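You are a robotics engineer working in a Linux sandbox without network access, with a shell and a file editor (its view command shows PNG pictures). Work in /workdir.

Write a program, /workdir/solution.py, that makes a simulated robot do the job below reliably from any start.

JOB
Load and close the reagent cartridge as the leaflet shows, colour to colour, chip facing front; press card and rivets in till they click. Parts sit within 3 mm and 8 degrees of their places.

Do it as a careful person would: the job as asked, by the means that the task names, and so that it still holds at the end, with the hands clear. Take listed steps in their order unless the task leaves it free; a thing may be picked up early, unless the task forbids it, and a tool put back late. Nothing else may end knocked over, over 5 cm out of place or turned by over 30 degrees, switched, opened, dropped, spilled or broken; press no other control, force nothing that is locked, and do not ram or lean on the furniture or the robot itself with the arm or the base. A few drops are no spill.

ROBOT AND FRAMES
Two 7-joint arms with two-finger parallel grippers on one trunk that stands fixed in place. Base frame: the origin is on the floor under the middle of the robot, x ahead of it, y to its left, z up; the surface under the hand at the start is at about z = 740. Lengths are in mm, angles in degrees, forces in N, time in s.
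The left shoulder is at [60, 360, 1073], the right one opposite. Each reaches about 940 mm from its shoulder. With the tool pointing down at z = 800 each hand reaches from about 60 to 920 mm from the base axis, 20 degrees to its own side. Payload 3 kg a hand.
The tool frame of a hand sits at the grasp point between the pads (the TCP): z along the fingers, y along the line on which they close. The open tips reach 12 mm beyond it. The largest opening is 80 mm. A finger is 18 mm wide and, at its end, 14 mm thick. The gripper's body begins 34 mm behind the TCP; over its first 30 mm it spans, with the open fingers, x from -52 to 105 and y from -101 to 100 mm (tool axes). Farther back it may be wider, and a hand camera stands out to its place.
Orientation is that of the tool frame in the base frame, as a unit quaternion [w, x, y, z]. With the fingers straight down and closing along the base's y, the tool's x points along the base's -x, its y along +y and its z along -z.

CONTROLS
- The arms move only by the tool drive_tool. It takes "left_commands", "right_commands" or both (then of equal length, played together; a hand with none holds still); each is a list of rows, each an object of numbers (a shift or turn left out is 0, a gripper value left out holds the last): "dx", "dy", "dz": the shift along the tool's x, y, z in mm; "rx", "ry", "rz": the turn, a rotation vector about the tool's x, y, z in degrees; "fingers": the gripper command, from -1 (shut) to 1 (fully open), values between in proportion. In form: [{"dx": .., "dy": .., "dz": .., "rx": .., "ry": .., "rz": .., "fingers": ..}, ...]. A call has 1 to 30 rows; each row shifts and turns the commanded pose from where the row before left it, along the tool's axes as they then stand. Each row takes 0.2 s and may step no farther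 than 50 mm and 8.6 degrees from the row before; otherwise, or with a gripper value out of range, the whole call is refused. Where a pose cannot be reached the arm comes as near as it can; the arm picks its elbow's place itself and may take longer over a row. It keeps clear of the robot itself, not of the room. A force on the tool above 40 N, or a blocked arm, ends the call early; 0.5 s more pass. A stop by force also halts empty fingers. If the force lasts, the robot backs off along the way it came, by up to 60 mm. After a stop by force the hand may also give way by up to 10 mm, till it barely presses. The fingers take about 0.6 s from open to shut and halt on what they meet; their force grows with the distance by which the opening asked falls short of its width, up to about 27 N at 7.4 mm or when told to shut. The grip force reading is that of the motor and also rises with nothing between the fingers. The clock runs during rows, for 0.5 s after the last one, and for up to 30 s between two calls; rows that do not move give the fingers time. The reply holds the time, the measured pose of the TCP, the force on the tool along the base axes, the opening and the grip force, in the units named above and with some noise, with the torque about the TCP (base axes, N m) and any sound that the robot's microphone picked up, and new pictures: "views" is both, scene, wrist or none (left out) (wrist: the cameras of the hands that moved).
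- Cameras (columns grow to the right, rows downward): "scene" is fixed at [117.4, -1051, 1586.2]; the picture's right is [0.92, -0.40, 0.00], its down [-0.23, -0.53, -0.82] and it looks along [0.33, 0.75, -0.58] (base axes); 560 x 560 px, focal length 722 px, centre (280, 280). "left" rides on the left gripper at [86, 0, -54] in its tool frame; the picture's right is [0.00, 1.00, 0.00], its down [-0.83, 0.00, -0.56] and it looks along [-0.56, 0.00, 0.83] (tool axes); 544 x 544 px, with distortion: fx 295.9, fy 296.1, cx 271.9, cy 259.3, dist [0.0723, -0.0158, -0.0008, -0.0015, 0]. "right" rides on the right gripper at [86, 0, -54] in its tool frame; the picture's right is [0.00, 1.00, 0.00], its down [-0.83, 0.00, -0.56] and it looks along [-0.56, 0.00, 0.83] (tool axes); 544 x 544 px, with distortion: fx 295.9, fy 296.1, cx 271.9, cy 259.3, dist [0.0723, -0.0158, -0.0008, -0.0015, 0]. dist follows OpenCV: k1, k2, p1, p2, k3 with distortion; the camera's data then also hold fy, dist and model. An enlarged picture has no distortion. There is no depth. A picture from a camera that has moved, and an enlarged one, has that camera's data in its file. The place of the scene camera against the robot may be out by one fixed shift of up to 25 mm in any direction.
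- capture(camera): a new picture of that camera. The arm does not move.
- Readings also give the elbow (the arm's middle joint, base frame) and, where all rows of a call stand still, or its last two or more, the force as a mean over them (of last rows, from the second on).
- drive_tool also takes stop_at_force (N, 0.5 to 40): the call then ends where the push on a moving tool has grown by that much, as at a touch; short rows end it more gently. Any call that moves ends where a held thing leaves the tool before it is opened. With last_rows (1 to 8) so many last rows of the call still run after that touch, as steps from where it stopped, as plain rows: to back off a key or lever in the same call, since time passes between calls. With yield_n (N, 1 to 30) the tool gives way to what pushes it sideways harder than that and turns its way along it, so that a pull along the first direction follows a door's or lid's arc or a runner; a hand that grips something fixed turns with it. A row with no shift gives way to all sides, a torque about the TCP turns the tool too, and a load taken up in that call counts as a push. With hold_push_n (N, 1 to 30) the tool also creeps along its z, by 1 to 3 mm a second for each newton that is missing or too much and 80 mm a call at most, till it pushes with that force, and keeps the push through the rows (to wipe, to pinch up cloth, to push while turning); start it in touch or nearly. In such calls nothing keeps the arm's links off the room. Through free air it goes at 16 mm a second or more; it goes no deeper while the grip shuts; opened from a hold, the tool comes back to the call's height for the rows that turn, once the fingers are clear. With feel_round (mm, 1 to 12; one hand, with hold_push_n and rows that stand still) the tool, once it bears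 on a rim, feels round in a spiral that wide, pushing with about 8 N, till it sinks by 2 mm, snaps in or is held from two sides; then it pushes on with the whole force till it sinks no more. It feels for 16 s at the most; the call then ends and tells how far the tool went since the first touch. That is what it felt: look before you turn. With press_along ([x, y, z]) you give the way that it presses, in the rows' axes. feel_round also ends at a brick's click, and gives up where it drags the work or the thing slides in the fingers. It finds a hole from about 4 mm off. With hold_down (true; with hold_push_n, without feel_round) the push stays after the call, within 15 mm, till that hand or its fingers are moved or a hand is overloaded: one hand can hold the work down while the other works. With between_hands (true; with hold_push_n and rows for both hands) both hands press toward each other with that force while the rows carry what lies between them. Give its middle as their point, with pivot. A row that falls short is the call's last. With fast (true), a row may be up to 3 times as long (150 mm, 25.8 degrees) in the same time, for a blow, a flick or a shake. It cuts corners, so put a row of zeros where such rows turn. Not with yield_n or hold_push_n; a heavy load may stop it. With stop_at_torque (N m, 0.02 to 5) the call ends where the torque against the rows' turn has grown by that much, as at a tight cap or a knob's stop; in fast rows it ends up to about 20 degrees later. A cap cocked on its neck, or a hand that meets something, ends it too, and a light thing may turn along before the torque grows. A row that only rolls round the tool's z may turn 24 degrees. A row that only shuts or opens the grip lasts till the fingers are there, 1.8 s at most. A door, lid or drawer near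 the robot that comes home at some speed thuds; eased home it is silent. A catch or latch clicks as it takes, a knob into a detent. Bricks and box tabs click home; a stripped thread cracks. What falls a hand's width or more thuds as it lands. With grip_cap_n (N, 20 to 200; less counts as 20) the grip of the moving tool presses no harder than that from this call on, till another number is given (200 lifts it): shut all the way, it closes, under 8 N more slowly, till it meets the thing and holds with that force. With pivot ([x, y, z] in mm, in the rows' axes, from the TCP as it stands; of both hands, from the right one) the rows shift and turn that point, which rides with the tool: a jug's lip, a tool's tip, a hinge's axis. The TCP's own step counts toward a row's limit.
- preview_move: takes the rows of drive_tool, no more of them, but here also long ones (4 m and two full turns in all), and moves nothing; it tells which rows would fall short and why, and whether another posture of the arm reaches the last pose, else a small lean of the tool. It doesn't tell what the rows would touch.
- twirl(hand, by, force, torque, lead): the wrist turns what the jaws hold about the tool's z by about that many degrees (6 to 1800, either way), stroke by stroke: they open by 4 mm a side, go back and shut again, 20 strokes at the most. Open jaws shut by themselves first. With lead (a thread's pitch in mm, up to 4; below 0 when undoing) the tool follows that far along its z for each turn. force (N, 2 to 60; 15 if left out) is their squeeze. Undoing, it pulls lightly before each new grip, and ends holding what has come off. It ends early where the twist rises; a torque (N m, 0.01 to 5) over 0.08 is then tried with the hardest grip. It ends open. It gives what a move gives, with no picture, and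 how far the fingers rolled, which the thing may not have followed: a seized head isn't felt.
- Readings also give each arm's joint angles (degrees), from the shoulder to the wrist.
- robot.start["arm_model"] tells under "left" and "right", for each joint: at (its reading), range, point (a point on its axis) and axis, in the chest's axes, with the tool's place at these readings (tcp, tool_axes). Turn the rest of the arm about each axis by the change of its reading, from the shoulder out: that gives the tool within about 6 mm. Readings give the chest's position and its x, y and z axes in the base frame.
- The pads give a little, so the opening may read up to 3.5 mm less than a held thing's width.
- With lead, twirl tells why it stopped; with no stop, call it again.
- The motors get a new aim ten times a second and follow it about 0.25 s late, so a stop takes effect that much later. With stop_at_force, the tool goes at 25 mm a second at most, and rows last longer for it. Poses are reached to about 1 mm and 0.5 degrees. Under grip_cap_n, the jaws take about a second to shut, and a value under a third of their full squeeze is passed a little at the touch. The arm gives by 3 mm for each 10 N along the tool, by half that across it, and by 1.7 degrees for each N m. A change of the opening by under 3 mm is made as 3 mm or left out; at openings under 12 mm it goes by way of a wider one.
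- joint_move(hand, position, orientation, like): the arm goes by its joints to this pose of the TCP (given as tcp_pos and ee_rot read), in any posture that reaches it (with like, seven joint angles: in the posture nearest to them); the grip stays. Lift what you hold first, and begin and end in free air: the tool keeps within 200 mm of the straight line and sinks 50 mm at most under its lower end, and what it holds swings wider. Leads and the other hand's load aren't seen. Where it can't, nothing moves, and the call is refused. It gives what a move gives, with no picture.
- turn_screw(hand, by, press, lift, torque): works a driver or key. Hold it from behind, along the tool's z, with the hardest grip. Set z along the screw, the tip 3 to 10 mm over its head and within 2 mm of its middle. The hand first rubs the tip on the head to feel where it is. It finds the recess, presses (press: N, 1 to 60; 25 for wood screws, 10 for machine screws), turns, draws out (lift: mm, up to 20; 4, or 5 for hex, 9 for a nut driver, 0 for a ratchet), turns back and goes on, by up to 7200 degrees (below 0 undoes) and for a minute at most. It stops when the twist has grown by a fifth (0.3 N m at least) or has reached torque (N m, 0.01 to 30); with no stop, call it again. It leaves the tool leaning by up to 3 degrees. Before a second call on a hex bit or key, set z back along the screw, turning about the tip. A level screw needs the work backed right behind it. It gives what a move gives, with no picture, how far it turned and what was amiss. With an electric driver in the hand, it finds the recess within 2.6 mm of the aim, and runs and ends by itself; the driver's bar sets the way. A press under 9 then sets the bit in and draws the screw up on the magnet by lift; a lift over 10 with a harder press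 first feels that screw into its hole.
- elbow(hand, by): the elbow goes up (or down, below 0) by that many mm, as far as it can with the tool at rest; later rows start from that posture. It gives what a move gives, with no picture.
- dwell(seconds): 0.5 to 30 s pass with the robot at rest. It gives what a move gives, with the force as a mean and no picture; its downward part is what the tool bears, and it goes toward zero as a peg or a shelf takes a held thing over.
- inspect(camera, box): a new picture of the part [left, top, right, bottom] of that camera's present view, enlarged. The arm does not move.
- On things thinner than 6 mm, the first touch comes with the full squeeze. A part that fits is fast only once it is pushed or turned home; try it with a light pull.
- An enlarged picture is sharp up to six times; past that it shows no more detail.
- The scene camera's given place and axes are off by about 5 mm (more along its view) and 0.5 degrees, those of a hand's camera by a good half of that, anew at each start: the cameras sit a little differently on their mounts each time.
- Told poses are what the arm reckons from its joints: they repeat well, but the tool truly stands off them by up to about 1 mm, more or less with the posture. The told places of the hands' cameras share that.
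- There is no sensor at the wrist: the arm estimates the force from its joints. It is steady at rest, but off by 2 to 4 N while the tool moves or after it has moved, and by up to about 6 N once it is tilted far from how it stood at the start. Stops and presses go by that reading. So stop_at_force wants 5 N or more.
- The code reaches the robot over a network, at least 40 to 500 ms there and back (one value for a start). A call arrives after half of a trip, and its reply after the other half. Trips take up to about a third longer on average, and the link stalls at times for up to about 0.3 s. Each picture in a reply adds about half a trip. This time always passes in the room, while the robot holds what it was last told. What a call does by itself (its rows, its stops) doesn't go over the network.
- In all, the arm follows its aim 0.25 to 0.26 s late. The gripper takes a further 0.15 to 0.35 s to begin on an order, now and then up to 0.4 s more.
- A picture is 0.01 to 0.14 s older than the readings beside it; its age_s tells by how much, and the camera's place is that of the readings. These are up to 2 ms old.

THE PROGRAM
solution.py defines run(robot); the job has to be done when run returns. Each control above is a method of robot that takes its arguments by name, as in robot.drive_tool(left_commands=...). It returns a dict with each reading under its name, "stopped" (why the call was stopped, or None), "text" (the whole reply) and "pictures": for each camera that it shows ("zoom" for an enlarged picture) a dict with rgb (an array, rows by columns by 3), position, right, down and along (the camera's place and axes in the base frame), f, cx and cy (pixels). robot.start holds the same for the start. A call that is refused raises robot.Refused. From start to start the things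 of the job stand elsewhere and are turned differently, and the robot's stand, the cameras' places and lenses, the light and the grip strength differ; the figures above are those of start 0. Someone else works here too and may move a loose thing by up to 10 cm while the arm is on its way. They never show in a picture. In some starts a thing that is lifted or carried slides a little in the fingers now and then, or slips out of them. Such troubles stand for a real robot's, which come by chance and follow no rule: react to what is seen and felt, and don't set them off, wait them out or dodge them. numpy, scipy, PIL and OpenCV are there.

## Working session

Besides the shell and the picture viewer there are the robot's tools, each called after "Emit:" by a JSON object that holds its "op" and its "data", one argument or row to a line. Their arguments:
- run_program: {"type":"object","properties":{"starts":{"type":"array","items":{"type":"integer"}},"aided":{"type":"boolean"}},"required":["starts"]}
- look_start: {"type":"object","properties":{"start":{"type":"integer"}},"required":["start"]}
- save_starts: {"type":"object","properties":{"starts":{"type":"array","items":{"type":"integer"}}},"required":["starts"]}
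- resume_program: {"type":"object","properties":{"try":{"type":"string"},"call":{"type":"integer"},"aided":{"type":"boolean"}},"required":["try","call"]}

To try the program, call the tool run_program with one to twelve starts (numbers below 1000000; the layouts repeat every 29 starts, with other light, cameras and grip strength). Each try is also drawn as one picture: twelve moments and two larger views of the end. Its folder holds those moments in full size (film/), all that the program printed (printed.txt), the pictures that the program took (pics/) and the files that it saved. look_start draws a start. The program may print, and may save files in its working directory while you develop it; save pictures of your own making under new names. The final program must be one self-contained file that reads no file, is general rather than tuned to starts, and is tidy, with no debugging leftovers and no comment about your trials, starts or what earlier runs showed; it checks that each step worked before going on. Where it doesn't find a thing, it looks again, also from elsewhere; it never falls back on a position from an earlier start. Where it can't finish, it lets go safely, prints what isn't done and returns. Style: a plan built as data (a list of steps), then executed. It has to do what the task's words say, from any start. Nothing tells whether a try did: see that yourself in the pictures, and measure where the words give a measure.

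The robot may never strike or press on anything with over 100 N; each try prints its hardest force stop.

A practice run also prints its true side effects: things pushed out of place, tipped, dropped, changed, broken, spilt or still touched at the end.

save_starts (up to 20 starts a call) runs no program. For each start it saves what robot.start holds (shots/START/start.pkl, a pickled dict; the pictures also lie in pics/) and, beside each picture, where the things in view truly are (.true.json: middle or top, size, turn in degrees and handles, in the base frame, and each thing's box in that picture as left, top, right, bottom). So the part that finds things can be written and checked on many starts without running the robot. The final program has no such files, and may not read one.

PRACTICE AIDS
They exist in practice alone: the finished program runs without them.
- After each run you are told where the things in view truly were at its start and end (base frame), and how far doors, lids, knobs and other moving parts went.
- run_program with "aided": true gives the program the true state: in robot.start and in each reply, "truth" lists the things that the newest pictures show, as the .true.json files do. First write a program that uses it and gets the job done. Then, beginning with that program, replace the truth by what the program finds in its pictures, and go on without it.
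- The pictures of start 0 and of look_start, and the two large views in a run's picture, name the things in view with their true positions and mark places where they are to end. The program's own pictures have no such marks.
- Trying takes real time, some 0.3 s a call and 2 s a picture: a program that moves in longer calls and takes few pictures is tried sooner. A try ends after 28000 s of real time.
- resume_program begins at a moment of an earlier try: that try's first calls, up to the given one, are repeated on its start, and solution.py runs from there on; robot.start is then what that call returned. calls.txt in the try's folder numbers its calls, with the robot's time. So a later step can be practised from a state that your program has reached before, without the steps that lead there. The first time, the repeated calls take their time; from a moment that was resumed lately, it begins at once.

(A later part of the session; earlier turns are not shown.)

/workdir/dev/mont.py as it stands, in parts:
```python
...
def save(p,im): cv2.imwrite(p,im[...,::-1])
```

```bash
cd /workdir && ls runs | tail -12 && ls runs/032_start1000 && ls runs/032_start1000/film && cmp solution.py tmp/solution_032.py && echo same
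```

```text
031_start103
031_start115
031_start70
031_start77
031_start90
031_start94
032_start1000
032_start1001
032_start1002
032_start1003
032_start1004
032_start1005
calls.txt
film
film.png
pics
printed.txt
solution.py
00_0s.png
01_39s.png
02_86s.png
03_121s.png
04_178s.png
05_288s.png
06_411s.png
07_571s.png
08_796s.png
09_937s.png
10_1101s.png
11_1266s.png
same
```

View /workdir/runs/032_start1000/film.png

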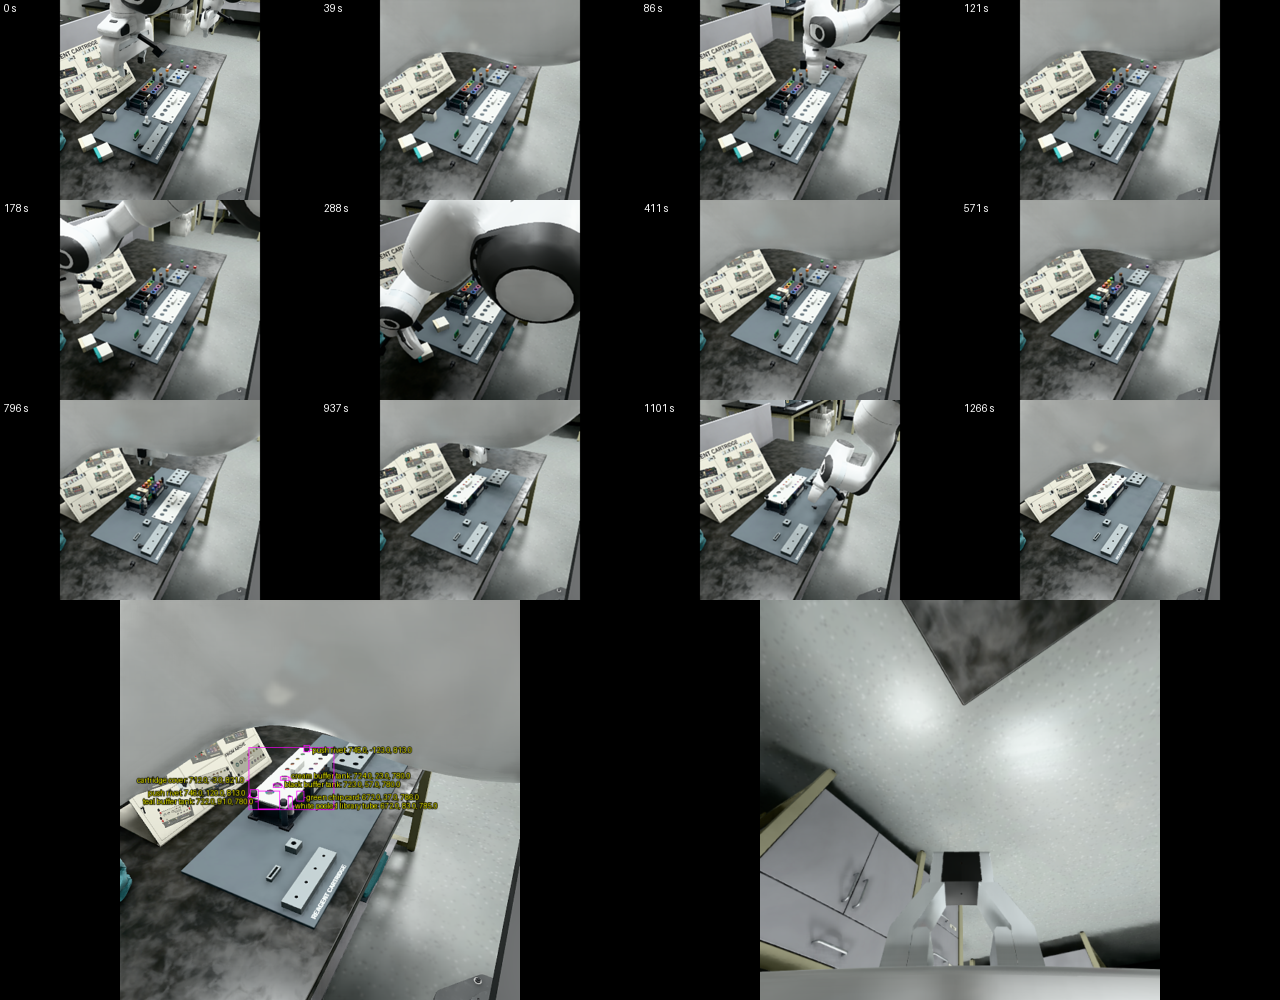

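```bash
cd /workdir && cat runs/032_start1000/printed.txt | tail -30; ls runs/032_start1000/pics | grep png | tail -12; tail -15 runs/032_start1000/calls.txt | cut -c1-200
```

```text
Done: find the cartridge.
Done: find the parts.
Done: clear the space behind the cartridge.
Done: load the tanks.
Done: load the back row of vials.
Done: load the front row of vials.
Done: press in the card and load the tube.
Done: check the load.
Done: put on the cover.
Done: press in the rivets.
Done: check the cover and the rivets.
Done: take the hands away.
551_zoom.png
557_zoom.png
563_zoom.png
565_zoom.png
568_zoom.png
575_zoom.png
582_zoom.png
586_zoom.png
594_zoom.png
596_zoom.png
598_zoom.png
600_zoom.png
533 1237.0 s drive_tool
534 1239.2 s drive_tool
535 1241.2 s drive_tool
536 1243.3 s drive_tool
537 1244.5 s drive_tool
538 1245.6 s drive_tool
539 1246.6 s drive_tool
540 1246.9 s inspect
541 1249.7 s drive_tool
542 1250.1 s inspect
543 1254.3 s drive_tool
544 1254.6 s inspect
545 1258.9 s drive_tool
546 1259.2 s inspect
547 1265.8 s drive_tool
```

```bash
cd /workdir && grep -n "^def \|^class " solution.py | head -200; tail -120 solution.py
```

```text
17:class Trouble(Exception):
26:def pose(position=(0, 0, 0), axes=np.eye(3)):
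32:def shift(x=0.0, y=0.0, z=0.0):
36:def turn(axis, degrees):
40:def raised(matrix, height):
44:def moved(matrix, points):
48:def unit(vectors):
52:def rotation_vector(axes):
56:def angle(a, b):
60:def heading(vector):
64:def gap(a, b):
69:def between(a, b, share):
74:def nudged(matrix, change, pivot):
85:def circle(count):
93:class Solid:
167:def block(x, y, z, paint=None, rounding=0.0):
174:def skin(solids, spacing):
183:def turned(profile, paint=None, x=0.0, y=0.0):
189:class Mark:
197:def ring(x, y, z, radius, hole=False):
202:def stroke(start, end, face, count=8):
207:def hidden(points, eye, solids):
223:class Shape:
348:def finger_poses(opening):
352:def fingers(tool, opening):
360:class Grip:
367:def grip(width, height, lean=0, out=0.0, across=0.0, skew=0, spin=0, penalty=0.0):
373:def low_grip(width, height, lean, depth, **more):
379:def round_grips(radius, length, top, side):
394:def tipped(degrees):
398:def sweep(axis, *span):
407:class Kind:
475:class Part:
500:def make_parts():
515:def tool_heading(tool):
520:def line(start, end, step):
527:class Arm:
732:def camera_pose(data):
737:def sample(image, pixels):
742:class Picture:
846:def robust_solve(rows, offsets, weights, tolerances, information, pull):
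856:def pose_change(start, end, pivot):
862:def spread(shifts, turns, axes=np.eye(3)):
869:class Fit:
881:def fit(shape, guess, pictures, prior, others=(), reaches=(4, 2, 1, 0.6), slack=0.4, pivot=None, anchor=None,
925:def hand_skin(opening):
933:def crowding(points, needs, obstacles, comfort=5.0):
954:def carried(tools, points):
959:class Relief:
981:class Bench:
1113:def chroma(rgb):
1121:def match_rings(picture):
1141:def find_cartridge(bench, pictures):
1152:def calibrate(arm, shape, frame, views, pads):
1190:def find_leaflet(bench, pictures):
1214:def calibrate_arm(bench, arm):
1241:def set_up(bench):
1256:def doubled_slopes(tones):
1263:def sketch(shape, *sight):
1268:def footprint(picture, height):
1278:class EdgeMap:
1314:def peaks(maps, shape, attitudes, step):
1332:def best_first(scored):
1336:def resting(shape, attitude):
1342:def headings(kind, attitude):
1350:def paints(shape, matrix, pictures, others):
1362:def painted_right(shape, colours):
1371:def vial_tint(matrix, pictures, others):
1383:def chip_evidence(matrix, pictures, others):
1393:def colour_gap(part, colour, tint):
1402:def overlap(shape, matrix, solids):
1414:def examine(kind, guess, pictures, others, least=0.0):
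1430:def holed_guesses(bench, missing):
1437:def resting_guesses(bench, kind, rest, maps):
1451:def leaning_guesses(bench, part, pictures):
1463:def distinct(shape, sightings):
1472:def sight(bench, missing, pictures, batches):
1498:def identify(bench, missing, pictures, batches):
1517:def find_parts(bench, pictures, levels=(-4,)):
1537:def scan(bench, places, rolls=(-55, 55), radius=125, distance=270, **more):
1547:def review(bench, pictures):
1557:def make_sure(bench, part):
1568:def sweep_over(bench, places, rolls):
1577:def look_closely(bench, part):
1585:def last_seen(bench, part):
1589:def search(bench, wanted):
1603:def survey(bench):
1615:def spot_check(bench, part, arm, prior):
1628:def inspect_seats(bench, parts):
1651:class Move:
1664:def alike(kind, matrix):
1671:def grounded(bench, part):
1696:def least_opening(hold, tools):
1701:def holds(bench, poses, choices, obstacles):
1724:def best_of(found, poses):
1729:def dislike(part, arm, hold):
1733:def joined(part, starts, goals, **more):
1740:def cheapest(moves):
1744:def things_on_mat(bench, part):
1748:def free_spots(bench, part):
1763:def cover_halts(bench, part, start):
1772:def halts(bench, part):
1783:def suited(part, choices, goal):
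1793:def topples(matrix):
1797:def seat_goals(bench, part, choices):
1803:def all_choices(bench, part):
1807:def plan_onward(bench, part, starts, may_seat=True, must_gain=False):
1832:def starts_for(bench, part, *without):
1839:def plan_move(bench, part, may_seat=True):
1844:def neighbours(bench, part, within):
1855:def plan_room(bench, part):
1864:def plan_way_out(bench, part):
1875:def touches(bench, part, start):
1890:def plan_drag(bench, part):
1925:def next_move(bench, parts):
1944:def is_holding(arm, hold):
1948:def open_round(bench, move, tool, most):
1956:def pick(bench, move):
1978:def load_of(move):
1983:def measure_grip(move, picture):
2004:def measure_seat(bench, move, picture):
2014:def aim(bench, move):
2036:def lower(move):
2053:def push_in(arm):
2060:def let_go(bench, move):
2078:def carry_out(bench, move):
2092:def recover(bench):
2110:def drag(bench, move):
2129:def press_home(bench, part):
2162:def is_done(bench, part):
2166:def awaits_click(bench, part):
2172:def attempt(bench):
2181:def clear_back(bench):
2191:def load(bench, *parts):
2212:def check(bench, *parts):
2218:def clear_hands(bench):
2242:def run(robot):
    if move is None:
        raise Trouble(f"no hand can press on the {part.name}")
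    bench.move, arm = move, move.arm
    arm.set_opening(0)
    bench.travel(arm, raised(move.goal @ tips.tool, 50))
    spot_check(bench, part, arm, spread([2, 2, 2], [3] * 3))
    tool = pose(moved(part.pose, tips.tool[:3, 3]), arm.aim[:3, :3])
    arm.drive(raised(tool, 10))
    arm.heard_click = False
    arm.feel(raised(tool, -2), step=2)
    push_in(arm)
    proud = arm.pose[2, 3] - (move.goal @ tips.tool)[2, 3]
    part.clicked = arm.heard_click or abs(proud) < 1.8
    arm.rise(tool[2, 3] + 50)
    arm.drive(None)
    part.pose = raised(part.pose, proud * (not part.clicked) - bench.misfit(part)[1])
    spot_check(bench, part, arm, spread([1.5, 1.5, 0.05], [2] * 3))
    if not arm.heard_click:
        part.trace = part.pose
        make_sure(bench, part)


# ---------------------------------------------------------------- the job

PATIENCE = 7000.0        # s on the robot's clock, after which nothing more is tried


def is_done(bench, part):
    return bench.is_seated(part) and (part.clicked or not part.kind.catch)


def awaits_click(bench, part):
    aside, above, turned_by = bench.misfit(part)
    return bool(part.kind.catch) and aside < 6 and above < part.kind.catch + 5 and turned_by < 12


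@contextmanager
def attempt(bench):
    """After a mishap, say what it was and leave the hand ready to go on."""
    try:
        yield
    except Trouble as trouble:
        print(f"Trying again: {trouble}.")
        recover(bench)


def clear_back(bench):
    """Bring forward what lies behind the cartridge, while a hand can still reach over it."""
    for part in bench.parts:
        with attempt(bench):
            if part.pose is not None and abs(bench.local(part.middle)[0]) < 130 and bench.local(part.middle)[1] > 55:
                move = plan_move(bench, part, may_seat=False)
                if move:
                    carry_out(bench, move)


def load(bench, *parts):
    """Bring the parts into their seats, going on from whatever is found after a mishap."""
    for _ in range(10 + 4 * len(parts)):
        if max(arm.clock for arm in bench.arms) > PATIENCE:
            break
        with attempt(bench):
            search(bench, parts)
            left = [part for part in parts if part.pose is not None and not is_done(bench, part)]
            if not left:
                break
            unpressed = [part for part in left if awaits_click(bench, part)]
            if unpressed:
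                press_home(bench, unpressed[0])
            else:
                move = next_move(bench, left)
                (drag if move.drags else carry_out)(bench, move)
    for part in parts:
        if not is_done(bench, part):
            raise Trouble(f"the {part.name} is {'nowhere to be seen' if part.pose is None else 'not in its seat'}")


def check(bench, *parts):
    """Look the parts over, and put right those that are not in their seats."""
    inspect_seats(bench, parts)
    load(bench, *parts)


def clear_hands(bench):
    for arm in bench.arms:
        bench.park(arm)


TANK_NAMES = [f"{colour} tank" for colour in BAYS]
VIAL_NAMES = [f"{colour} vial" for colour in WELLS]
RIVET_NAMES = [f"{corner} rivet" for corner in POSTS]
PLAN = [
    ("find the cartridge", set_up, []),
    ("find the parts", survey, []),
    ("clear the space behind the cartridge", clear_back, []),
    ("load the tanks", load, TANK_NAMES),
    ("load the back row of vials", load, VIAL_NAMES[:4]),
    ("load the front row of vials", load, VIAL_NAMES[4:]),
    ("press in the card and load the tube", load, ["chip card", "library tube"]),
    ("check the load", check, [*TANK_NAMES, *VIAL_NAMES, "chip card", "library tube"]),
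    ("put on the cover", load, ["cover"]),
    ("press in the rivets", load, RIVET_NAMES),
    ("check the cover and the rivets", check, ["cover", *RIVET_NAMES]),
    ("take the hands away", clear_hands, []),
]


def run(robot):
    parts = {part.name: part for part in make_parts()}
    bench = Bench(robot, list(parts.values()))
    for number, (title, action, names) in enumerate(PLAN):
        try:
            action(bench, *[parts[name] for name in names])
        except (Trouble, robot.Refused) as trouble:
            print(f"Stopped: {trouble}. Not done: {'; '.join(step[0] for step in PLAN[number:])}.")
            with suppress(Trouble, robot.Refused):
                recover(bench)
                clear_hands(bench)
            return
        print(f"Done: {title}.")
```

```bash
cd /workdir && cat > dev/ends.py <<'EOF'
import sys,glob,os
from PIL import Image, ImageDraw
out=sys.argv[1]; runs=sys.argv[2:]
S=330
im=Image.new("RGB",(S*4,S*len(runs)))
for r,run in enumerate(runs):
    fs=sorted(glob.glob(f"runs/{run}/pics/*.png"),key=lambda p:int(os.path.basename(p).split('_')[0]))[-4:]
    for c,f in enumerate(fs):
        p=Image.open(f).convert("RGB"); p.thumbnail((S,S))
        im.paste(p,(c*S,r*S))
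    ImageDraw.Draw(im).text((3,r*S+3),run,fill=(255,255,0))
im.save(out)
EOF
python3 dev/ends.py tmp/ends_a.png 032_start1000 032_start1001 032_start1002; python3 dev/ends.py tmp/ends_b.png 032_start1003 032_start1004 032_start1005
```

```text
(no output)
```

View /workdir/tmp/ends_a.png

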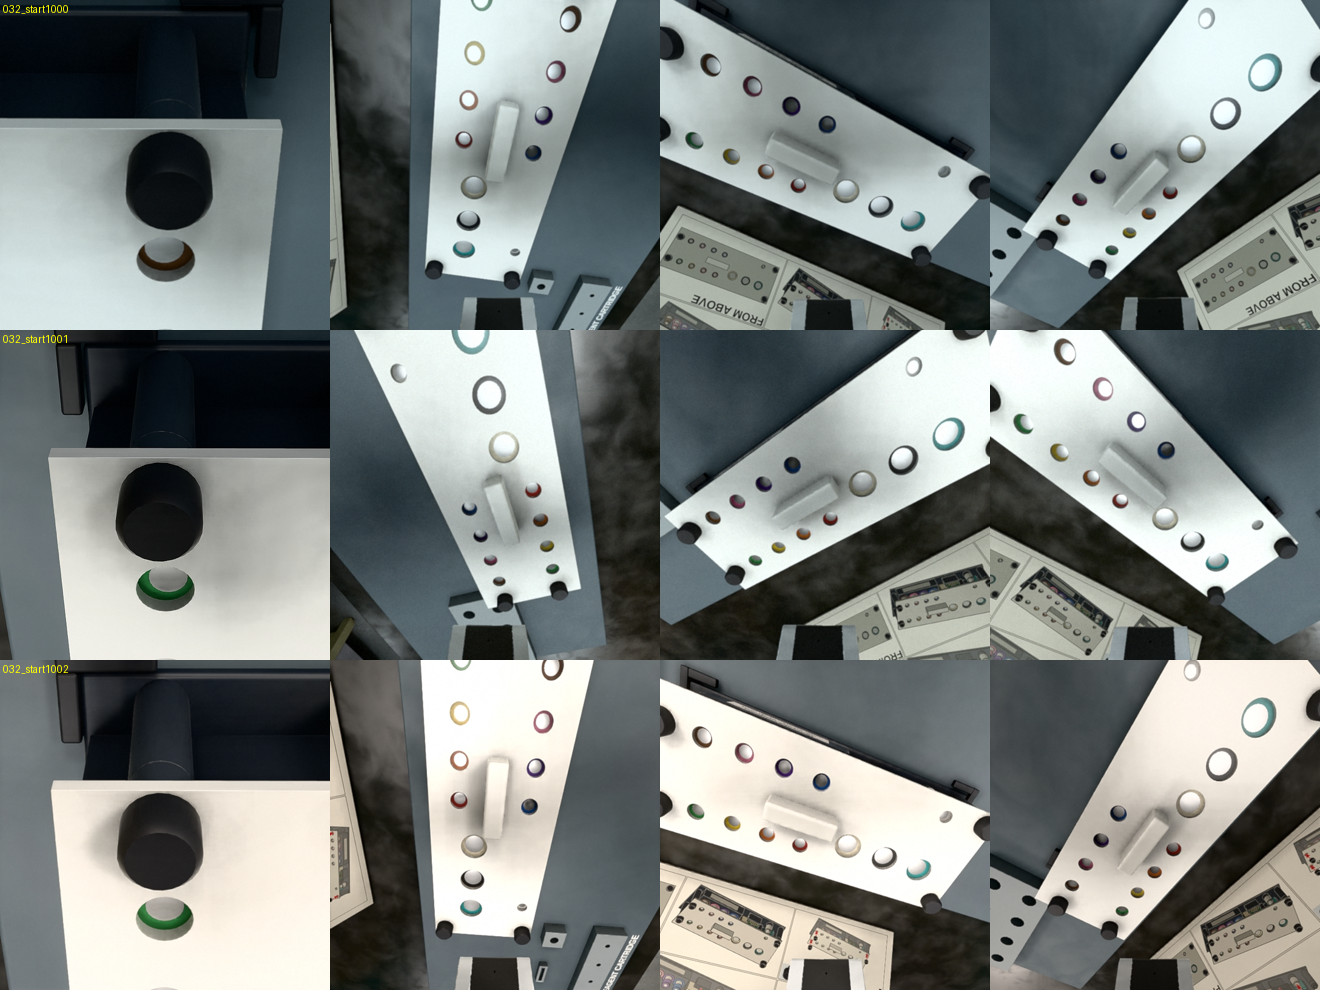

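View /workdir/tmp/ends_b.png

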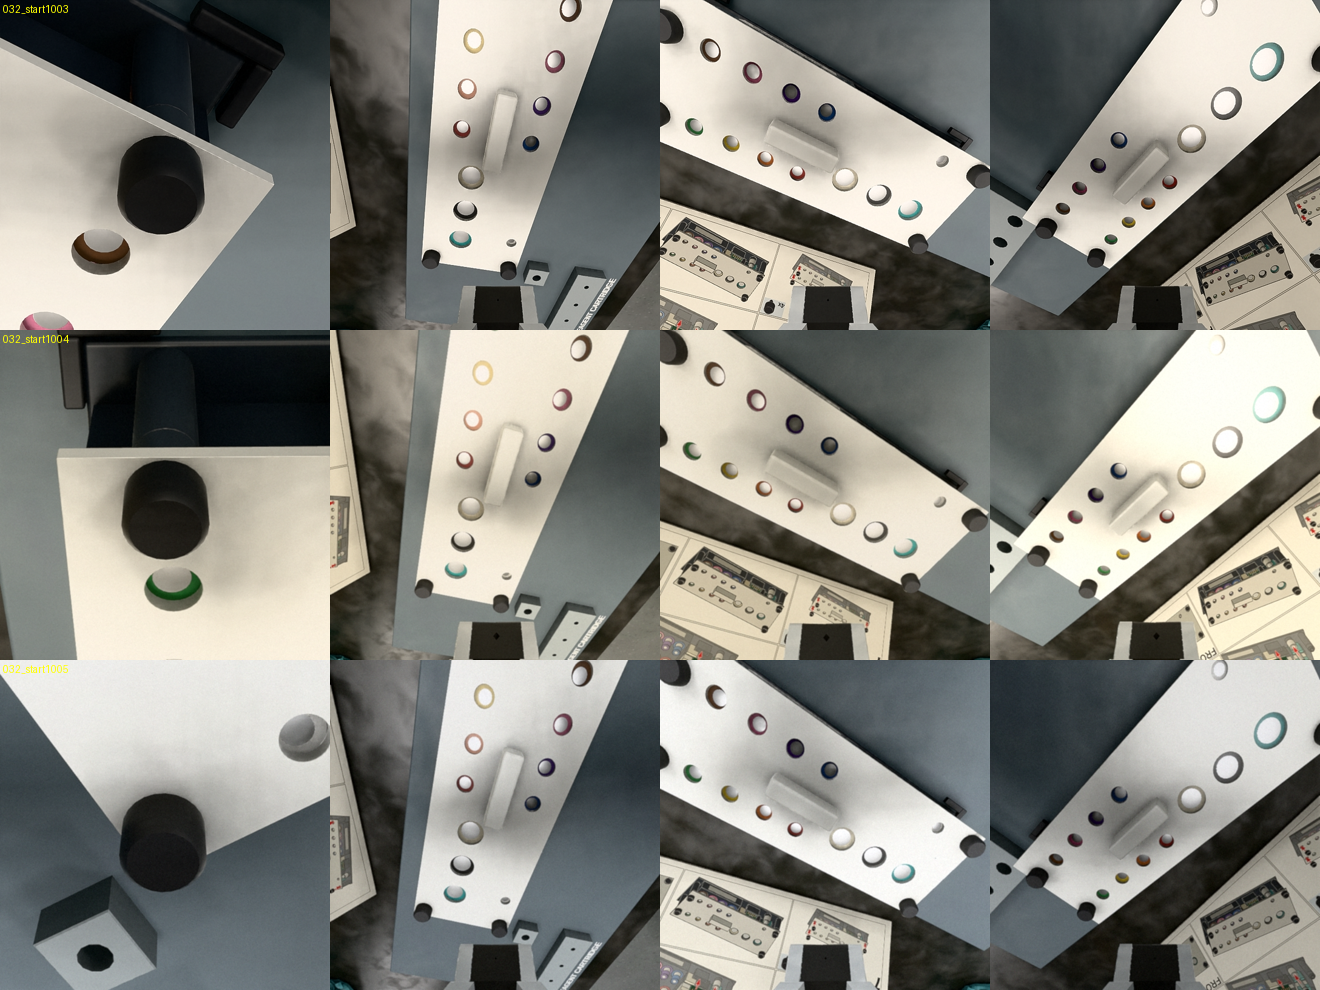

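Emit:
{"op": "run_program", "data": {
  "starts": [1006,1007,1008,1009,1010,1011]
}}

```text
start 1006: the program ran to its end; ended at 1156 s after 492 calls; force stops 0; side effects: none; picture: runs/033_start1006/film.png
truly, at the start (base frame, mm): red reagent vial middle [613.0, -373.0, 767.0], turned 5.0 degrees; orange reagent vial middle [693.0, -205.0, 775.0], turned -130.0 degrees; yellow reagent vial middle [752.0, -124.0, 775.0], turned 109.0 degrees; green reagent vial middle [556.0, -383.0, 767.0], turned 162.0 degrees; blue reagent vial middle [681.0, -161.0, 775.0], turned -171.0 degrees; purple reagent vial middle [651.0, -395.0, 767.0], turned 110.0 degrees; pink reagent vial middle [725.0, -271.0, 775.0], turned -128.0 degrees; brown reagent vial middle [628.0, -225.0, 777.0], turned -88.0 degrees; teal buffer tank middle [670.0, 419.0, 767.0], turned -120.0 degrees; black buffer tank middle [682.0, 177.0, 775.0], turned 156.0 degrees; cream buffer tank middle [726.0, 300.0, 775.0], turned 57.0 degrees; white pooled library tube middle [614.0, 184.0, 770.0], turned -176.0 degrees; cartridge cover middle [530.0, -5.0, 760.0], turned -88.0 degrees; green chip card middle [566.0, 262.0, 766.0], turned -88.0 degrees; push rivet middle [491.0, 368.0, 749.0], turned -35.0 degrees; push rivet middle [454.0, 236.0, 756.0], turned -62.0 degrees
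truly, at the end (base frame, mm): red reagent vial middle [701.0, -9.0, 780.0], turned -31.0 degrees; orange reagent vial middle [702.0, -37.0, 780.0], turned -144.0 degrees; yellow reagent vial middle [703.0, -65.0, 780.0], turned -75.0 degrees; green reagent vial middle [705.0, -93.0, 780.0], turned 148.0 degrees; blue reagent vial middle [647.0, -11.0, 780.0], turned 172.0 degrees; purple reagent vial middle [648.0, -40.0, 780.0], turned 76.0 degrees; pink reagent vial middle [649.0, -68.0, 780.0], turned -149.0 degrees; brown reagent vial middle [650.0, -96.0, 780.0], turned -86.0 degrees; teal buffer tank middle [684.0, 96.0, 780.0], turned 92.0 degrees; black buffer tank middle [685.0, 62.0, 780.0], turned 92.0 degrees; cream buffer tank middle [687.0, 28.0, 780.0], turned -88.0 degrees; white pooled library tube middle [634.0, 88.0, 785.0], turned -151.0 degrees; cartridge cover middle [673.0, 2.0, 821.0], turned -88.0 degrees; green chip card middle [634.0, 42.0, 786.0], turned -88.0 degrees; push rivet middle [650.0, -120.0, 813.0], turned -145.0 degrees; push rivet middle [628.0, 121.0, 813.0], turned 39.0 degrees
Done: find the cartridge.
Done: find the parts.
Done: clear the space behind the cartridge.
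Done: load the tanks.
Done: load the back row of vials.
Done: load the front row of vials.
Done: press in the card and load the tube.
Done: check the load.
Done: put on the cover.
Done: press in the rivets.
Done: check the cover and the rivets.
Done: take the hands away.

start 1007: the program ran to its end; ended at 946 s after 458 calls; force stops 0; side effects: none; picture: runs/033_start1007/film.png
truly, at the start (base frame, mm): red reagent vial middle [753.0, -312.0, 775.0], turned 160.0 degrees; orange reagent vial middle [724.0, -276.0, 775.0], turned 71.0 degrees; yellow reagent vial middle [791.0, -262.0, 775.0], turned -5.0 degrees; green reagent vial middle [750.0, -428.0, 767.0], turned 39.0 degrees; blue reagent vial middle [630.0, -243.0, 777.0], turned -86.0 degrees; purple reagent vial middle [763.0, -375.0, 775.0], turned -76.0 degrees; pink reagent vial middle [702.0, -449.0, 767.0], turned -71.0 degrees; brown reagent vial middle [712.0, -239.0, 775.0], turned 64.0 degrees; teal buffer tank middle [659.0, 357.0, 767.0], turned -6.0 degrees; black buffer tank middle [692.0, 154.0, 775.0], turned 108.0 degrees; cream buffer tank middle [745.0, 274.0, 775.0], turned 9.0 degrees; white pooled library tube middle [589.0, 98.0, 770.0], turned -166.0 degrees; cartridge cover middle [572.0, -65.0, 760.0], turned -86.0 degrees; green chip card middle [601.0, 203.0, 766.0], turned -86.0 degrees; push rivet middle [567.0, 188.0, 756.0], turned 77.0 degrees; push rivet middle [520.0, 319.0, 749.0], turned 18.0 degrees
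truly, at the end (base frame, mm): red reagent vial middle [743.0, -65.0, 780.0], turned -93.0 degrees; orange reagent vial middle [744.0, -93.0, 780.0], turned -43.0 degrees; yellow reagent vial middle [746.0, -121.0, 780.0], turned -61.0 degrees; green reagent vial middle [748.0, -149.0, 780.0], turned -137.0 degrees; blue reagent vial middle [688.0, -69.0, 780.0], turned 4.0 degrees; purple reagent vial middle [690.0, -97.0, 780.0], turned -146.0 degrees; pink reagent vial middle [692.0, -125.0, 780.0], turned -37.0 degrees; brown reagent vial middle [694.0, -152.0, 780.0], turned 126.0 degrees; teal buffer tank middle [723.0, 39.0, 780.0], turned -86.0 degrees; black buffer tank middle [725.0, 6.0, 780.0], turned 94.0 degrees; cream buffer tank middle [726.0, -28.0, 780.0], turned -86.0 degrees; white pooled library tube middle [673.0, 30.0, 785.0], turned -93.0 degrees; cartridge cover middle [715.0, -55.0, 821.0], turned -86.0 degrees; green chip card middle [674.0, -16.0, 786.0], turned -86.0 degrees; push rivet middle [667.0, 63.0, 813.0], turned 115.0 degrees; push rivet middle [751.0, -174.0, 813.0], turned -176.0 degrees
Done: find the cartridge.
Done: find the parts.
Done: clear the space behind the cartridge.
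Done: load the tanks.
Done: load the back row of vials.
Done: load the front row of vials.
Done: press in the card and load the tube.
Done: check the load.
Done: put on the cover.
Trying again: the front left rivet has shifted.
Done: press in the rivets.
Done: check the cover and the rivets.
Done: take the hands away.

start 1008: the program ran to its end; ended at 1091 s after 459 calls; force stops 0; side effects: none; picture: runs/033_start1008/film.png
truly, at the start (base frame, mm): red reagent vial middle [741.0, -318.0, 767.0], turned -168.0 degrees; orange reagent vial middle [626.0, -193.0, 777.0], turned -87.0 degrees; yellow reagent vial middle [704.0, -168.0, 775.0], turned -154.0 degrees; green reagent vial middle [578.0, -343.0, 767.0], turned -161.0 degrees; blue reagent vial middle [623.0, -151.0, 777.0], turned -87.0 degrees; purple reagent vial middle [756.0, -262.0, 775.0], turned 142.0 degrees; pink reagent vial middle [720.0, -221.0, 775.0], turned -152.0 degrees; brown reagent vial middle [755.0, -182.0, 775.0], turned -77.0 degrees; teal buffer tank middle [641.0, 441.0, 767.0], turned 69.0 degrees; black buffer tank middle [718.0, 243.0, 775.0], turned -147.0 degrees; cream buffer tank middle [724.0, 364.0, 775.0], turned 81.0 degrees; white pooled library tube middle [653.0, 188.0, 770.0], turned -25.0 degrees; cartridge cover middle [566.0, 27.0, 760.0], turned -87.0 degrees; green chip card middle [597.0, 295.0, 766.0], turned -87.0 degrees; push rivet middle [741.0, 420.0, 749.0], turned -165.0 degrees; push rivet middle [539.0, 388.0, 748.0], turned -118.0 degrees
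truly, at the end (base frame, mm): red reagent vial middle [737.0, 26.0, 780.0], turned -12.0 degrees; orange reagent vial middle [738.0, -2.0, 780.0], turned -73.0 degrees; yellow reagent vial middle [740.0, -30.0, 780.0], turned 160.0 degrees; green reagent vial middle [742.0, -58.0, 780.0], turned -12.0 degrees; blue reagent vial middle [683.0, 23.0, 780.0], turned 32.0 degrees; purple reagent vial middle [684.0, -5.0, 780.0], turned -68.0 degrees; pink reagent vial middle [686.0, -33.0, 780.0], turned -128.0 degrees; brown reagent vial middle [688.0, -62.0, 780.0], turned 70.0 degrees; teal buffer tank middle [718.0, 131.0, 780.0], turned -86.0 degrees; black buffer tank middle [719.0, 97.0, 780.0], turned 93.0 degrees; cream buffer tank middle [722.0, 63.0, 780.0], turned -87.0 degrees; white pooled library tube middle [668.0, 122.0, 785.0], turned -14.0 degrees; cartridge cover middle [709.0, 37.0, 821.0], turned -87.0 degrees; green chip card middle [669.0, 76.0, 786.0], turned -86.0 degrees; push rivet middle [688.0, -86.0, 813.0], turned -157.0 degrees; push rivet middle [744.0, -83.0, 813.0], turned -75.0 degrees
Done: find the cartridge.
Done: find the parts.
Done: clear the space behind the cartridge.
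Done: load the tanks.
Done: load the back row of vials.
Done: load the front row of vials.
Done: press in the card and load the tube.
Done: check the load.
Done: put on the cover.
Done: press in the rivets.
Done: check the cover and the rivets.
Done: take the hands away.

start 1009: the program ran to its end; ended at 1086 s after 495 calls; force stops 0; side effects: none; picture: runs/033_start1009/film.png
truly, at the start (base frame, mm): red reagent vial middle [650.0, -301.0, 775.0], turned -2.0 degrees; orange reagent vial middle [678.0, -196.0, 775.0], turned -149.0 degrees; yellow reagent vial middle [644.0, -192.0, 775.0], turned -169.0 degrees; green reagent vial middle [645.0, -366.0, 775.0], turned 121.0 degrees; blue reagent vial middle [731.0, -233.0, 775.0], turned -10.0 degrees; purple reagent vial middle [711.0, -299.0, 775.0], turned -172.0 degrees; pink reagent vial middle [529.0, -425.0, 767.0], turned -153.0 degrees; brown reagent vial middle [662.0, -263.0, 775.0], turned 175.0 degrees; teal buffer tank middle [658.0, 349.0, 767.0], turned -167.0 degrees; black buffer tank middle [659.0, 170.0, 775.0], turned -129.0 degrees; cream buffer tank middle [665.0, 243.0, 775.0], turned 54.0 degrees; white pooled library tube middle [583.0, 101.0, 770.0], turned 97.0 degrees; cartridge cover middle [500.0, -77.0, 760.0], turned -110.0 degrees; green chip card middle [578.0, 233.0, 766.0], turned -91.0 degrees; push rivet middle [734.0, 259.0, 757.0], turned -46.0 degrees; push rivet middle [552.0, 339.0, 749.0], turned -26.0 degrees
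truly, at the end (base frame, mm): red reagent vial middle [696.0, -45.0, 780.0], turned 72.0 degrees; orange reagent vial middle [695.0, -73.0, 780.0], turned -44.0 degrees; yellow reagent vial middle [695.0, -101.0, 780.0], turned -154.0 degrees; green reagent vial middle [695.0, -129.0, 780.0], turned -150.0 degrees; blue reagent vial middle [642.0, -44.0, 780.0], turned 60.0 degrees; purple reagent vial middle [641.0, -72.0, 780.0], turned -87.0 degrees; pink reagent vial middle [641.0, -100.0, 780.0], turned -50.0 degrees; brown reagent vial middle [641.0, -128.0, 780.0], turned -66.0 degrees; teal buffer tank middle [684.0, 61.0, 780.0], turned 89.0 degrees; black buffer tank middle [684.0, 27.0, 780.0], turned -91.0 degrees; cream buffer tank middle [683.0, -7.0, 780.0], turned 90.0 degrees; white pooled library tube middle [634.0, 55.0, 785.0], turned -150.0 degrees; cartridge cover middle [669.0, -33.0, 821.0], turned -90.0 degrees; green chip card middle [631.0, 9.0, 786.0], turned -91.0 degrees; push rivet middle [710.0, 88.0, 813.0], turned 103.0 degrees; push rivet middle [640.0, -154.0, 813.0], turned -163.0 degrees
Done: find the cartridge.
Done: find the parts.
Done: clear the space behind the cartridge.
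Trying again: the teal tank does not show where it should be.
Done: load the tanks.
Done: load the back row of vials.
Trying again: a move was stopped in row 14 (right hand): the held thing left the tool.
Done: load the front row of vials.
Done: press in the card and load the tube.
Done: check the load.
Done: put on the cover.
Done: press in the rivets.
Done: check the cover and the rivets.
Done: take the hands away.

start 1010: the program ran to its end; ended at 1231 s after 565 calls; force stops 0; side effects: none; picture: runs/033_start1010/film.png
truly, at the start (base frame, mm): red reagent vial middle [693.0, -407.0, 748.0], turned 179.0 degrees; orange reagent vial middle [680.0, -256.0, 775.0], turned 15.0 degrees; yellow reagent vial middle [735.0, -253.0, 775.0], turned -51.0 degrees; green reagent vial middle [569.0, -431.0, 767.0], turned -19.0 degrees; blue reagent vial middle [764.0, -213.0, 775.0], turned -13.0 degrees; purple reagent vial middle [630.0, -444.0, 767.0], turned -75.0 degrees; pink reagent vial middle [687.0, -301.0, 775.0], turned -18.0 degrees; brown reagent vial middle [647.0, -262.0, 777.0], turned -87.0 degrees; teal buffer tank middle [679.0, 204.0, 775.0], turned -87.0 degrees; black buffer tank middle [682.0, 144.0, 775.0], turned -87.0 degrees; cream buffer tank middle [661.0, 359.0, 767.0], turned 125.0 degrees; white pooled library tube middle [620.0, 152.0, 770.0], turned -99.0 degrees; cartridge cover middle [549.0, -42.0, 760.0], turned -87.0 degrees; green chip card middle [583.0, 225.0, 766.0], turned -87.0 degrees; push rivet middle [531.0, 344.0, 749.0], turned 151.0 degrees; push rivet middle [580.0, 278.0, 756.0], turned 20.0 degrees
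truly, at the end (base frame, mm): red reagent vial middle [716.0, -45.0, 780.0], turned -36.0 degrees; orange reagent vial middle [718.0, -73.0, 780.0], turned 120.0 degrees; yellow reagent vial middle [719.0, -101.0, 780.0], turned -125.0 degrees; green reagent vial middle [721.0, -129.0, 780.0], turned -59.0 degrees; blue reagent vial middle [662.0, -48.0, 780.0], turned -54.0 degrees; purple reagent vial middle [664.0, -76.0, 780.0], turned -113.0 degrees; pink reagent vial middle [665.0, -104.0, 780.0], turned -14.0 degrees; brown reagent vial middle [666.0, -132.0, 780.0], turned -57.0 degrees; teal buffer tank middle [698.0, 60.0, 780.0], turned -87.0 degrees; black buffer tank middle [700.0, 26.0, 780.0], turned -88.0 degrees; cream buffer tank middle [702.0, -8.0, 780.0], turned 93.0 degrees; white pooled library tube middle [649.0, 52.0, 785.0], turned -86.0 degrees; cartridge cover middle [688.0, -35.0, 821.0], turned -87.0 degrees; green chip card middle [649.0, 6.0, 786.0], turned -87.0 degrees; push rivet middle [667.0, -157.0, 813.0], turned -23.0 degrees; push rivet middle [643.0, 84.0, 813.0], turned 128.0 degrees
Done: find the cartridge.
Done: find the parts.
Done: clear the space behind the cartridge.
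Done: load the tanks.
Done: load the back row of vials.
Done: load the front row of vials.
Done: press in the card and load the tube.
Done: check the load.
Done: put on the cover.
Trying again: the back left rivet has shifted.
Trying again: the fingers met something on their way to the back right rivet.
Trying again: the fingers met something on their way to the back right rivet.
Trying again: the fingers met something on their way to the back right rivet.
Trying again: the fingers met something on their way to the back right rivet.
Trying again: the fingers met something on their way to the back right rivet.
Trying again: the fingers met something on their way to the back right rivet.
Done: press in the rivets.
Done: check the cover and the rivets.
Done: take the hands away.

start 1011: the program ran to its end; ended at 924 s after 458 calls; force stops 0; side effects: none; picture: runs/033_start1011/film.png
truly, at the start (base frame, mm): red reagent vial middle [685.0, -434.0, 767.0], turned 18.0 degrees; orange reagent vial middle [674.0, -247.0, 775.0], turned -142.0 degrees; yellow reagent vial middle [631.0, -242.0, 777.0], turned -93.0 degrees; green reagent vial middle [615.0, -416.0, 767.0], turned 36.0 degrees; blue reagent vial middle [722.0, -234.0, 775.0], turned 114.0 degrees; purple reagent vial middle [720.0, -352.0, 775.0], turned -27.0 degrees; pink reagent vial middle [526.0, -448.0, 767.0], turned -163.0 degrees; brown reagent vial middle [629.0, -284.0, 777.0], turned -93.0 degrees; teal buffer tank middle [810.0, 274.0, 772.0], turned -93.0 degrees; black buffer tank middle [783.0, 116.0, 775.0], turned 66.0 degrees; cream buffer tank middle [571.0, 317.0, 754.0], turned -75.0 degrees; white pooled library tube middle [641.0, 90.0, 770.0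], turned -101.0 degrees; cartridge cover middle [551.0, -56.0, 760.0], turned -93.0 degrees; green chip card middle [610.0, 206.0, 766.0], turned -93.0 degrees; push rivet middle [643.0, 193.0, 757.0], turned -17.0 degrees; push rivet middle [694.0, 208.0, 757.0], turned 120.0 degrees
truly, at the end (base frame, mm): red reagent vial middle [720.0, -74.0, 780.0], turned 33.0 degrees; orange reagent vial middle [719.0, -102.0, 780.0], turned -66.0 degrees; yellow reagent vial middle [718.0, -130.0, 780.0], turned -92.0 degrees; green reagent vial middle [717.0, -158.0, 780.0], turned 31.0 degrees; blue reagent vial middle [667.0, -72.0, 780.0], turned 144.0 degrees; purple reagent vial middle [665.0, -99.0, 780.0], turned -16.0 degrees; pink reagent vial middle [664.0, -128.0, 780.0], turned -146.0 degrees; brown reagent vial middle [663.0, -155.0, 780.0], turned -63.0 degrees; teal buffer tank middle [712.0, 32.0, 780.0], turned -93.0 degrees; black buffer tank middle [710.0, -1.0, 780.0], turned 88.0 degrees; cream buffer tank middle [710.0, -36.0, 780.0], turned 87.0 degrees; white pooled library tube middle [662.0, 29.0, 785.0], turned -50.0 degrees; cartridge cover middle [694.0, -61.0, 821.0], turned -93.0 degrees; green chip card middle [658.0, -17.0, 786.0], turned -93.0 degrees; push rivet middle [739.0, 58.0, 813.0], turned 54.0 degrees; push rivet middle [659.0, 62.0, 813.0], turned 69.0 degrees
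Done: find the cartridge.
Done: find the parts.
Done: clear the space behind the cartridge.
Done: load the tanks.
Done: load the back row of vials.
Done: load the front row of vials.
Done: press in the card and load the tube.
Done: check the load.
Done: put on the cover.
Done: press in the rivets.
Done: check the cover and the rivets.
Done: take the hands away.
```

```bash
cd /workdir && python3 dev/ends.py tmp/ends_a.png 033_start1006 033_start1007 033_start1008; python3 dev/ends.py tmp/ends_b.png 033_start1009 033_start1010 033_start1011; sed -n 1944,2128p solution.py
```

```text
def is_holding(arm, hold):
    return arm.is_loaded and 0.4 * hold.width < arm.width < hold.width + 4


def open_round(bench, move, tool, most):
    """Open the fingers as wide as there is room for round the part, by that much more than the least at most."""
    openings = least_opening(move.grip, tool) + np.arange(0, most + 1, 3)
    obstacles = bench.obstacles()
    costs = [crowding(carried(tool[None], points), needs, obstacles)[0] for points, needs in map(hand_skin, openings)]
    move.arm.set_opening(openings[np.argmin(costs)])


def pick(bench, move):
    """Take the part, having made sure that it is still there."""
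    part, arm, hold = move.part, move.arm, move.grip
    part.pose = move.start
    open_round(bench, move, part.pose @ hold.tool, 9)
    bench.travel(arm, raised(part.pose @ hold.tool, HOVER))
    if spot_check(bench, part, arm, spread([4, 4, 0.6], [1, 1, 5])) > 3.5:
        raise Trouble(f"the {part.name} has shifted")
    move.start, move.held = part.pose, hold.tool
    tool = part.pose @ hold.tool
    arm.drive(raised(tool, HOVER - 10))
    if arm.feel(tool) > 2.5:
        part.lose()
        part.mishaps.append((arm, hold))
        raise Trouble(f"the fingers met something on their way to the {part.name}")
    arm.set_opening(0)
    part.lose()
    arm.drive(raised(arm.aim, MARGIN), step=8)
    if not is_holding(arm, hold):
        raise Trouble(f"the fingers are {arm.width:.0f} mm apart where the {part.name} should be between them")


def load_of(move):
    """Points on the held part, in tool axes."""
    return moved(inv(move.held), move.part.shape.skin)


def measure_grip(move, picture):
    """The tool's pose in the axes of the part that it holds, as the picture shows it; None if it does not."""
    shape, tool = move.part.shape, picture.tool
    expected, pads = tool @ inv(move.held), moved(move.held, (0, 0, 3))
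    if picture.opening < move.grip.width - 2:
        squash = move.held @ np.diag([1, max(picture.opening / move.grip.width, 0.85), 1, 1]) @ inv(move.held)
        shape = Shape(shape.at(squash), shape.marks, shape.spacing)

    def fitted(guess, shifts, turns):
        return fit(shape, guess, [picture], spread(shifts, turns, tool[:3, :3]), slack=0.05, pivot=pads, glare=True)

    best = fitted(expected, [0.8, 0.3, 0.6], [0.6, 1, 0.6])
    shifted = norm(moved(best.pose, pads) - moved(expected, pads)) > 1.6
    if shifted or best.quality < 0.66:
        starts = [tool @ shift(z=slide) @ turn("y", swing) @ inv(move.held)
                  for slide, swing in itertools.product((0, 6, 12), (0, -14, 14))]
        loose = max((fitted(start, [4, 0.5, 4], [1, 8, 1]) for start in starts), key=lambda result: result.quality)
        best = loose if loose.quality > best.quality + 0.1 * (not shifted) else best
    return inv(best.pose) @ tool if best.quality > 0.45 else None


def measure_seat(bench, move, picture):
    """The cartridge's pose as the picture shows it round the seat; the arm's own reckoning counts as well."""
    part, arm = move.part, move.arm
    others = part.shape.at(picture.tool @ inv(move.held))
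    shape, others = (BORES, others) if part.kind is RIVETS else (CARTRIDGE, others + bench.loose())
    result = fit(shape, arm.frame, [picture], spread([2, 2, 0.4], [0.1, 0.1, 0.4]), others, (4, 2, 0.7),
                 slack=0.05, pivot=part.seat[:3, 3])
    return result.pose if result.found[0] > 0.55 else arm.frame


def aim(bench, move):
    """Carry the part to above its goal and measure both; tells whether the grip is still as planned."""
    part, arm = move.part, move.arm
    foot = moved(move.goal, part.shape.corners)[:, 2].min()
    tool = raised(move.goal @ move.held, bench.point(0, 0, POST_TOP)[2] - foot if move.seats else 0)
    if move.seats:
        tool = pose(-36 * tool[:3, 2] * [1, 1, 0]) @ tool
    bench.travel(arm, raised(tool, MARGIN), load_of(move))
    middle, goal = (moved(matrix, part.shape.centre) for matrix in (arm.pose @ inv(move.held), move.goal))
    picture = arm.picture(0.7 * middle + 0.3 * goal, part.shape.radius + 38)
    held = measure_grip(move, picture)
    if held is None:
        return not move.seats
    move.held = held
    if np.any(np.greater(gap(held, move.grip.tool), (2.5, 4))):
        move.grip = Grip(held, move.grip.width)
        return False
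    if move.seats:
        move.goal = measure_seat(bench, move, picture) @ inv(bench.frame) @ move.goal
    return True


def lower(move):
    """Bring the part down to its goal, feeling for the hole if it meets a rim; tells whether it got there."""
    arm, kind, tool = move.arm, move.part.kind, move.goal @ move.held
    above = raised(tool, arm.aim[2, 3] - tool[2, 3])
    deep_enough = tool[2, 3] + (1.8 if move.seats and not kind.catch else 2.9)
    arm.drive(above, None)
    arm.heard_click = False
    arm.feel(tool, step=2.5)
    for options in ({}, {"feel_round": 3}):
        if arm.pose[2, 3] > deep_enough and is_holding(arm, move.grip) and move.seats:
            arm.press(10, rows=4, **options)
    if arm.pose[2, 3] < deep_enough:
        return True
    arm.rise(above[2, 3])
    return False


def push_in(arm):
    """Push till there is a click, harder if need be."""
    for force in (16, 24, 30):
        if not arm.heard_click:
            arm.press(force)


def let_go(bench, move):
    """Open the fingers, draw them up, and see how the part stands. A card that has had a fall is looked at first."""
    part, arm = move.part, move.arm
    in_doubt = part.kind is CARDS and (part.mishaps or move.grip.width > 10)
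    if part.kind is CARDS and not in_doubt:
        push_in(arm)
    part.pose, part.clicked = arm.pose @ inv(move.held), arm.heard_click
    open_round(bench, move, arm.pose, 3)
    arm.rise(arm.pose[2, 3] + HOVER)
    if move.seats and not in_doubt:
        arm.drive(None)
        part.pose = raised(move.goal, -part.kind.catch * part.clicked)
        spot_check(bench, part, arm, spread([1.5, 1.5, 0.05 if part.clicked else 4], [2] * 3))
    else:
        part.lose()
        search(bench, [part])


def carry_out(bench, move):
    """Make a move. If the part will not go where it should, it is set down elsewhere."""
    bench.move = move
    pick(bench, move)
    for count in range(6):
        if aim(bench, move) and lower(move):
            return let_go(bench, move)
        other = plan_onward(bench, move.part, {(move.arm, move.grip): (0, move.start)}, may_seat=count < 2)
        if other is None or not is_holding(move.arm, move.grip):
            break
        move.goal, move.seats = other.goal, other.seats
    raise Trouble(f"the {move.part.name} did not go where it should")


def recover(bench):
    """Leave the hand empty and clear after a move went wrong; what it still holds goes back where it was."""
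    move, bench.move = bench.move, None
    if move is None:
        return
    part, arm = move.part, move.arm
    part.mishaps.append((arm, move.grip))
    if part.pose is None and move.held is not None and arm.opening == 0:
        with suppress(Trouble):
            if arm.is_loaded:
                bench.travel(arm, raised(move.start @ move.held, 25), load_of(move))
        if arm.is_loaded:
            arm.feel(raised(arm.aim, TABLE_HEIGHT - arm.aim[2, 3]), step=3)
        arm.set_opening(arm.width + 7)
        part.trace = arm.pose @ inv(move.held)
    arm.rise(max(arm.pose[2, 3] + 20, CRUISE_HEIGHT + 20))


def drag(bench, move):
    """Lay the shut fingertips lightly on the part and draw it along."""
    part, arm = move.part, move.arm
    bench.move, part.pose = move, move.start
    part.dragged += 1
    arm.set_opening(0)
    bench.travel(arm, raised(part.pose @ move.grip.tool, 50))
    if spot_check(bench, part, arm, spread([4, 4, 0.6], [1, 1, 5])) > 3.5:
        raise Trouble(f"the {part.name} has shifted")
    short = arm.feel(raised(part.pose @ move.grip.tool, -5), force=6, step=2.5)
    pressing = raised(arm.aim, -min(short, 2.5))
    arm.drive(pressing)
    arm.feel(pose(move.goal[:3, 3] - move.start[:3, 3]) @ pressing, force=12, step=3)
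    arm.rise(arm.pose[2, 3] + 50)
    part.pose = move.goal
    part.lose()
    search(bench, [part])
```

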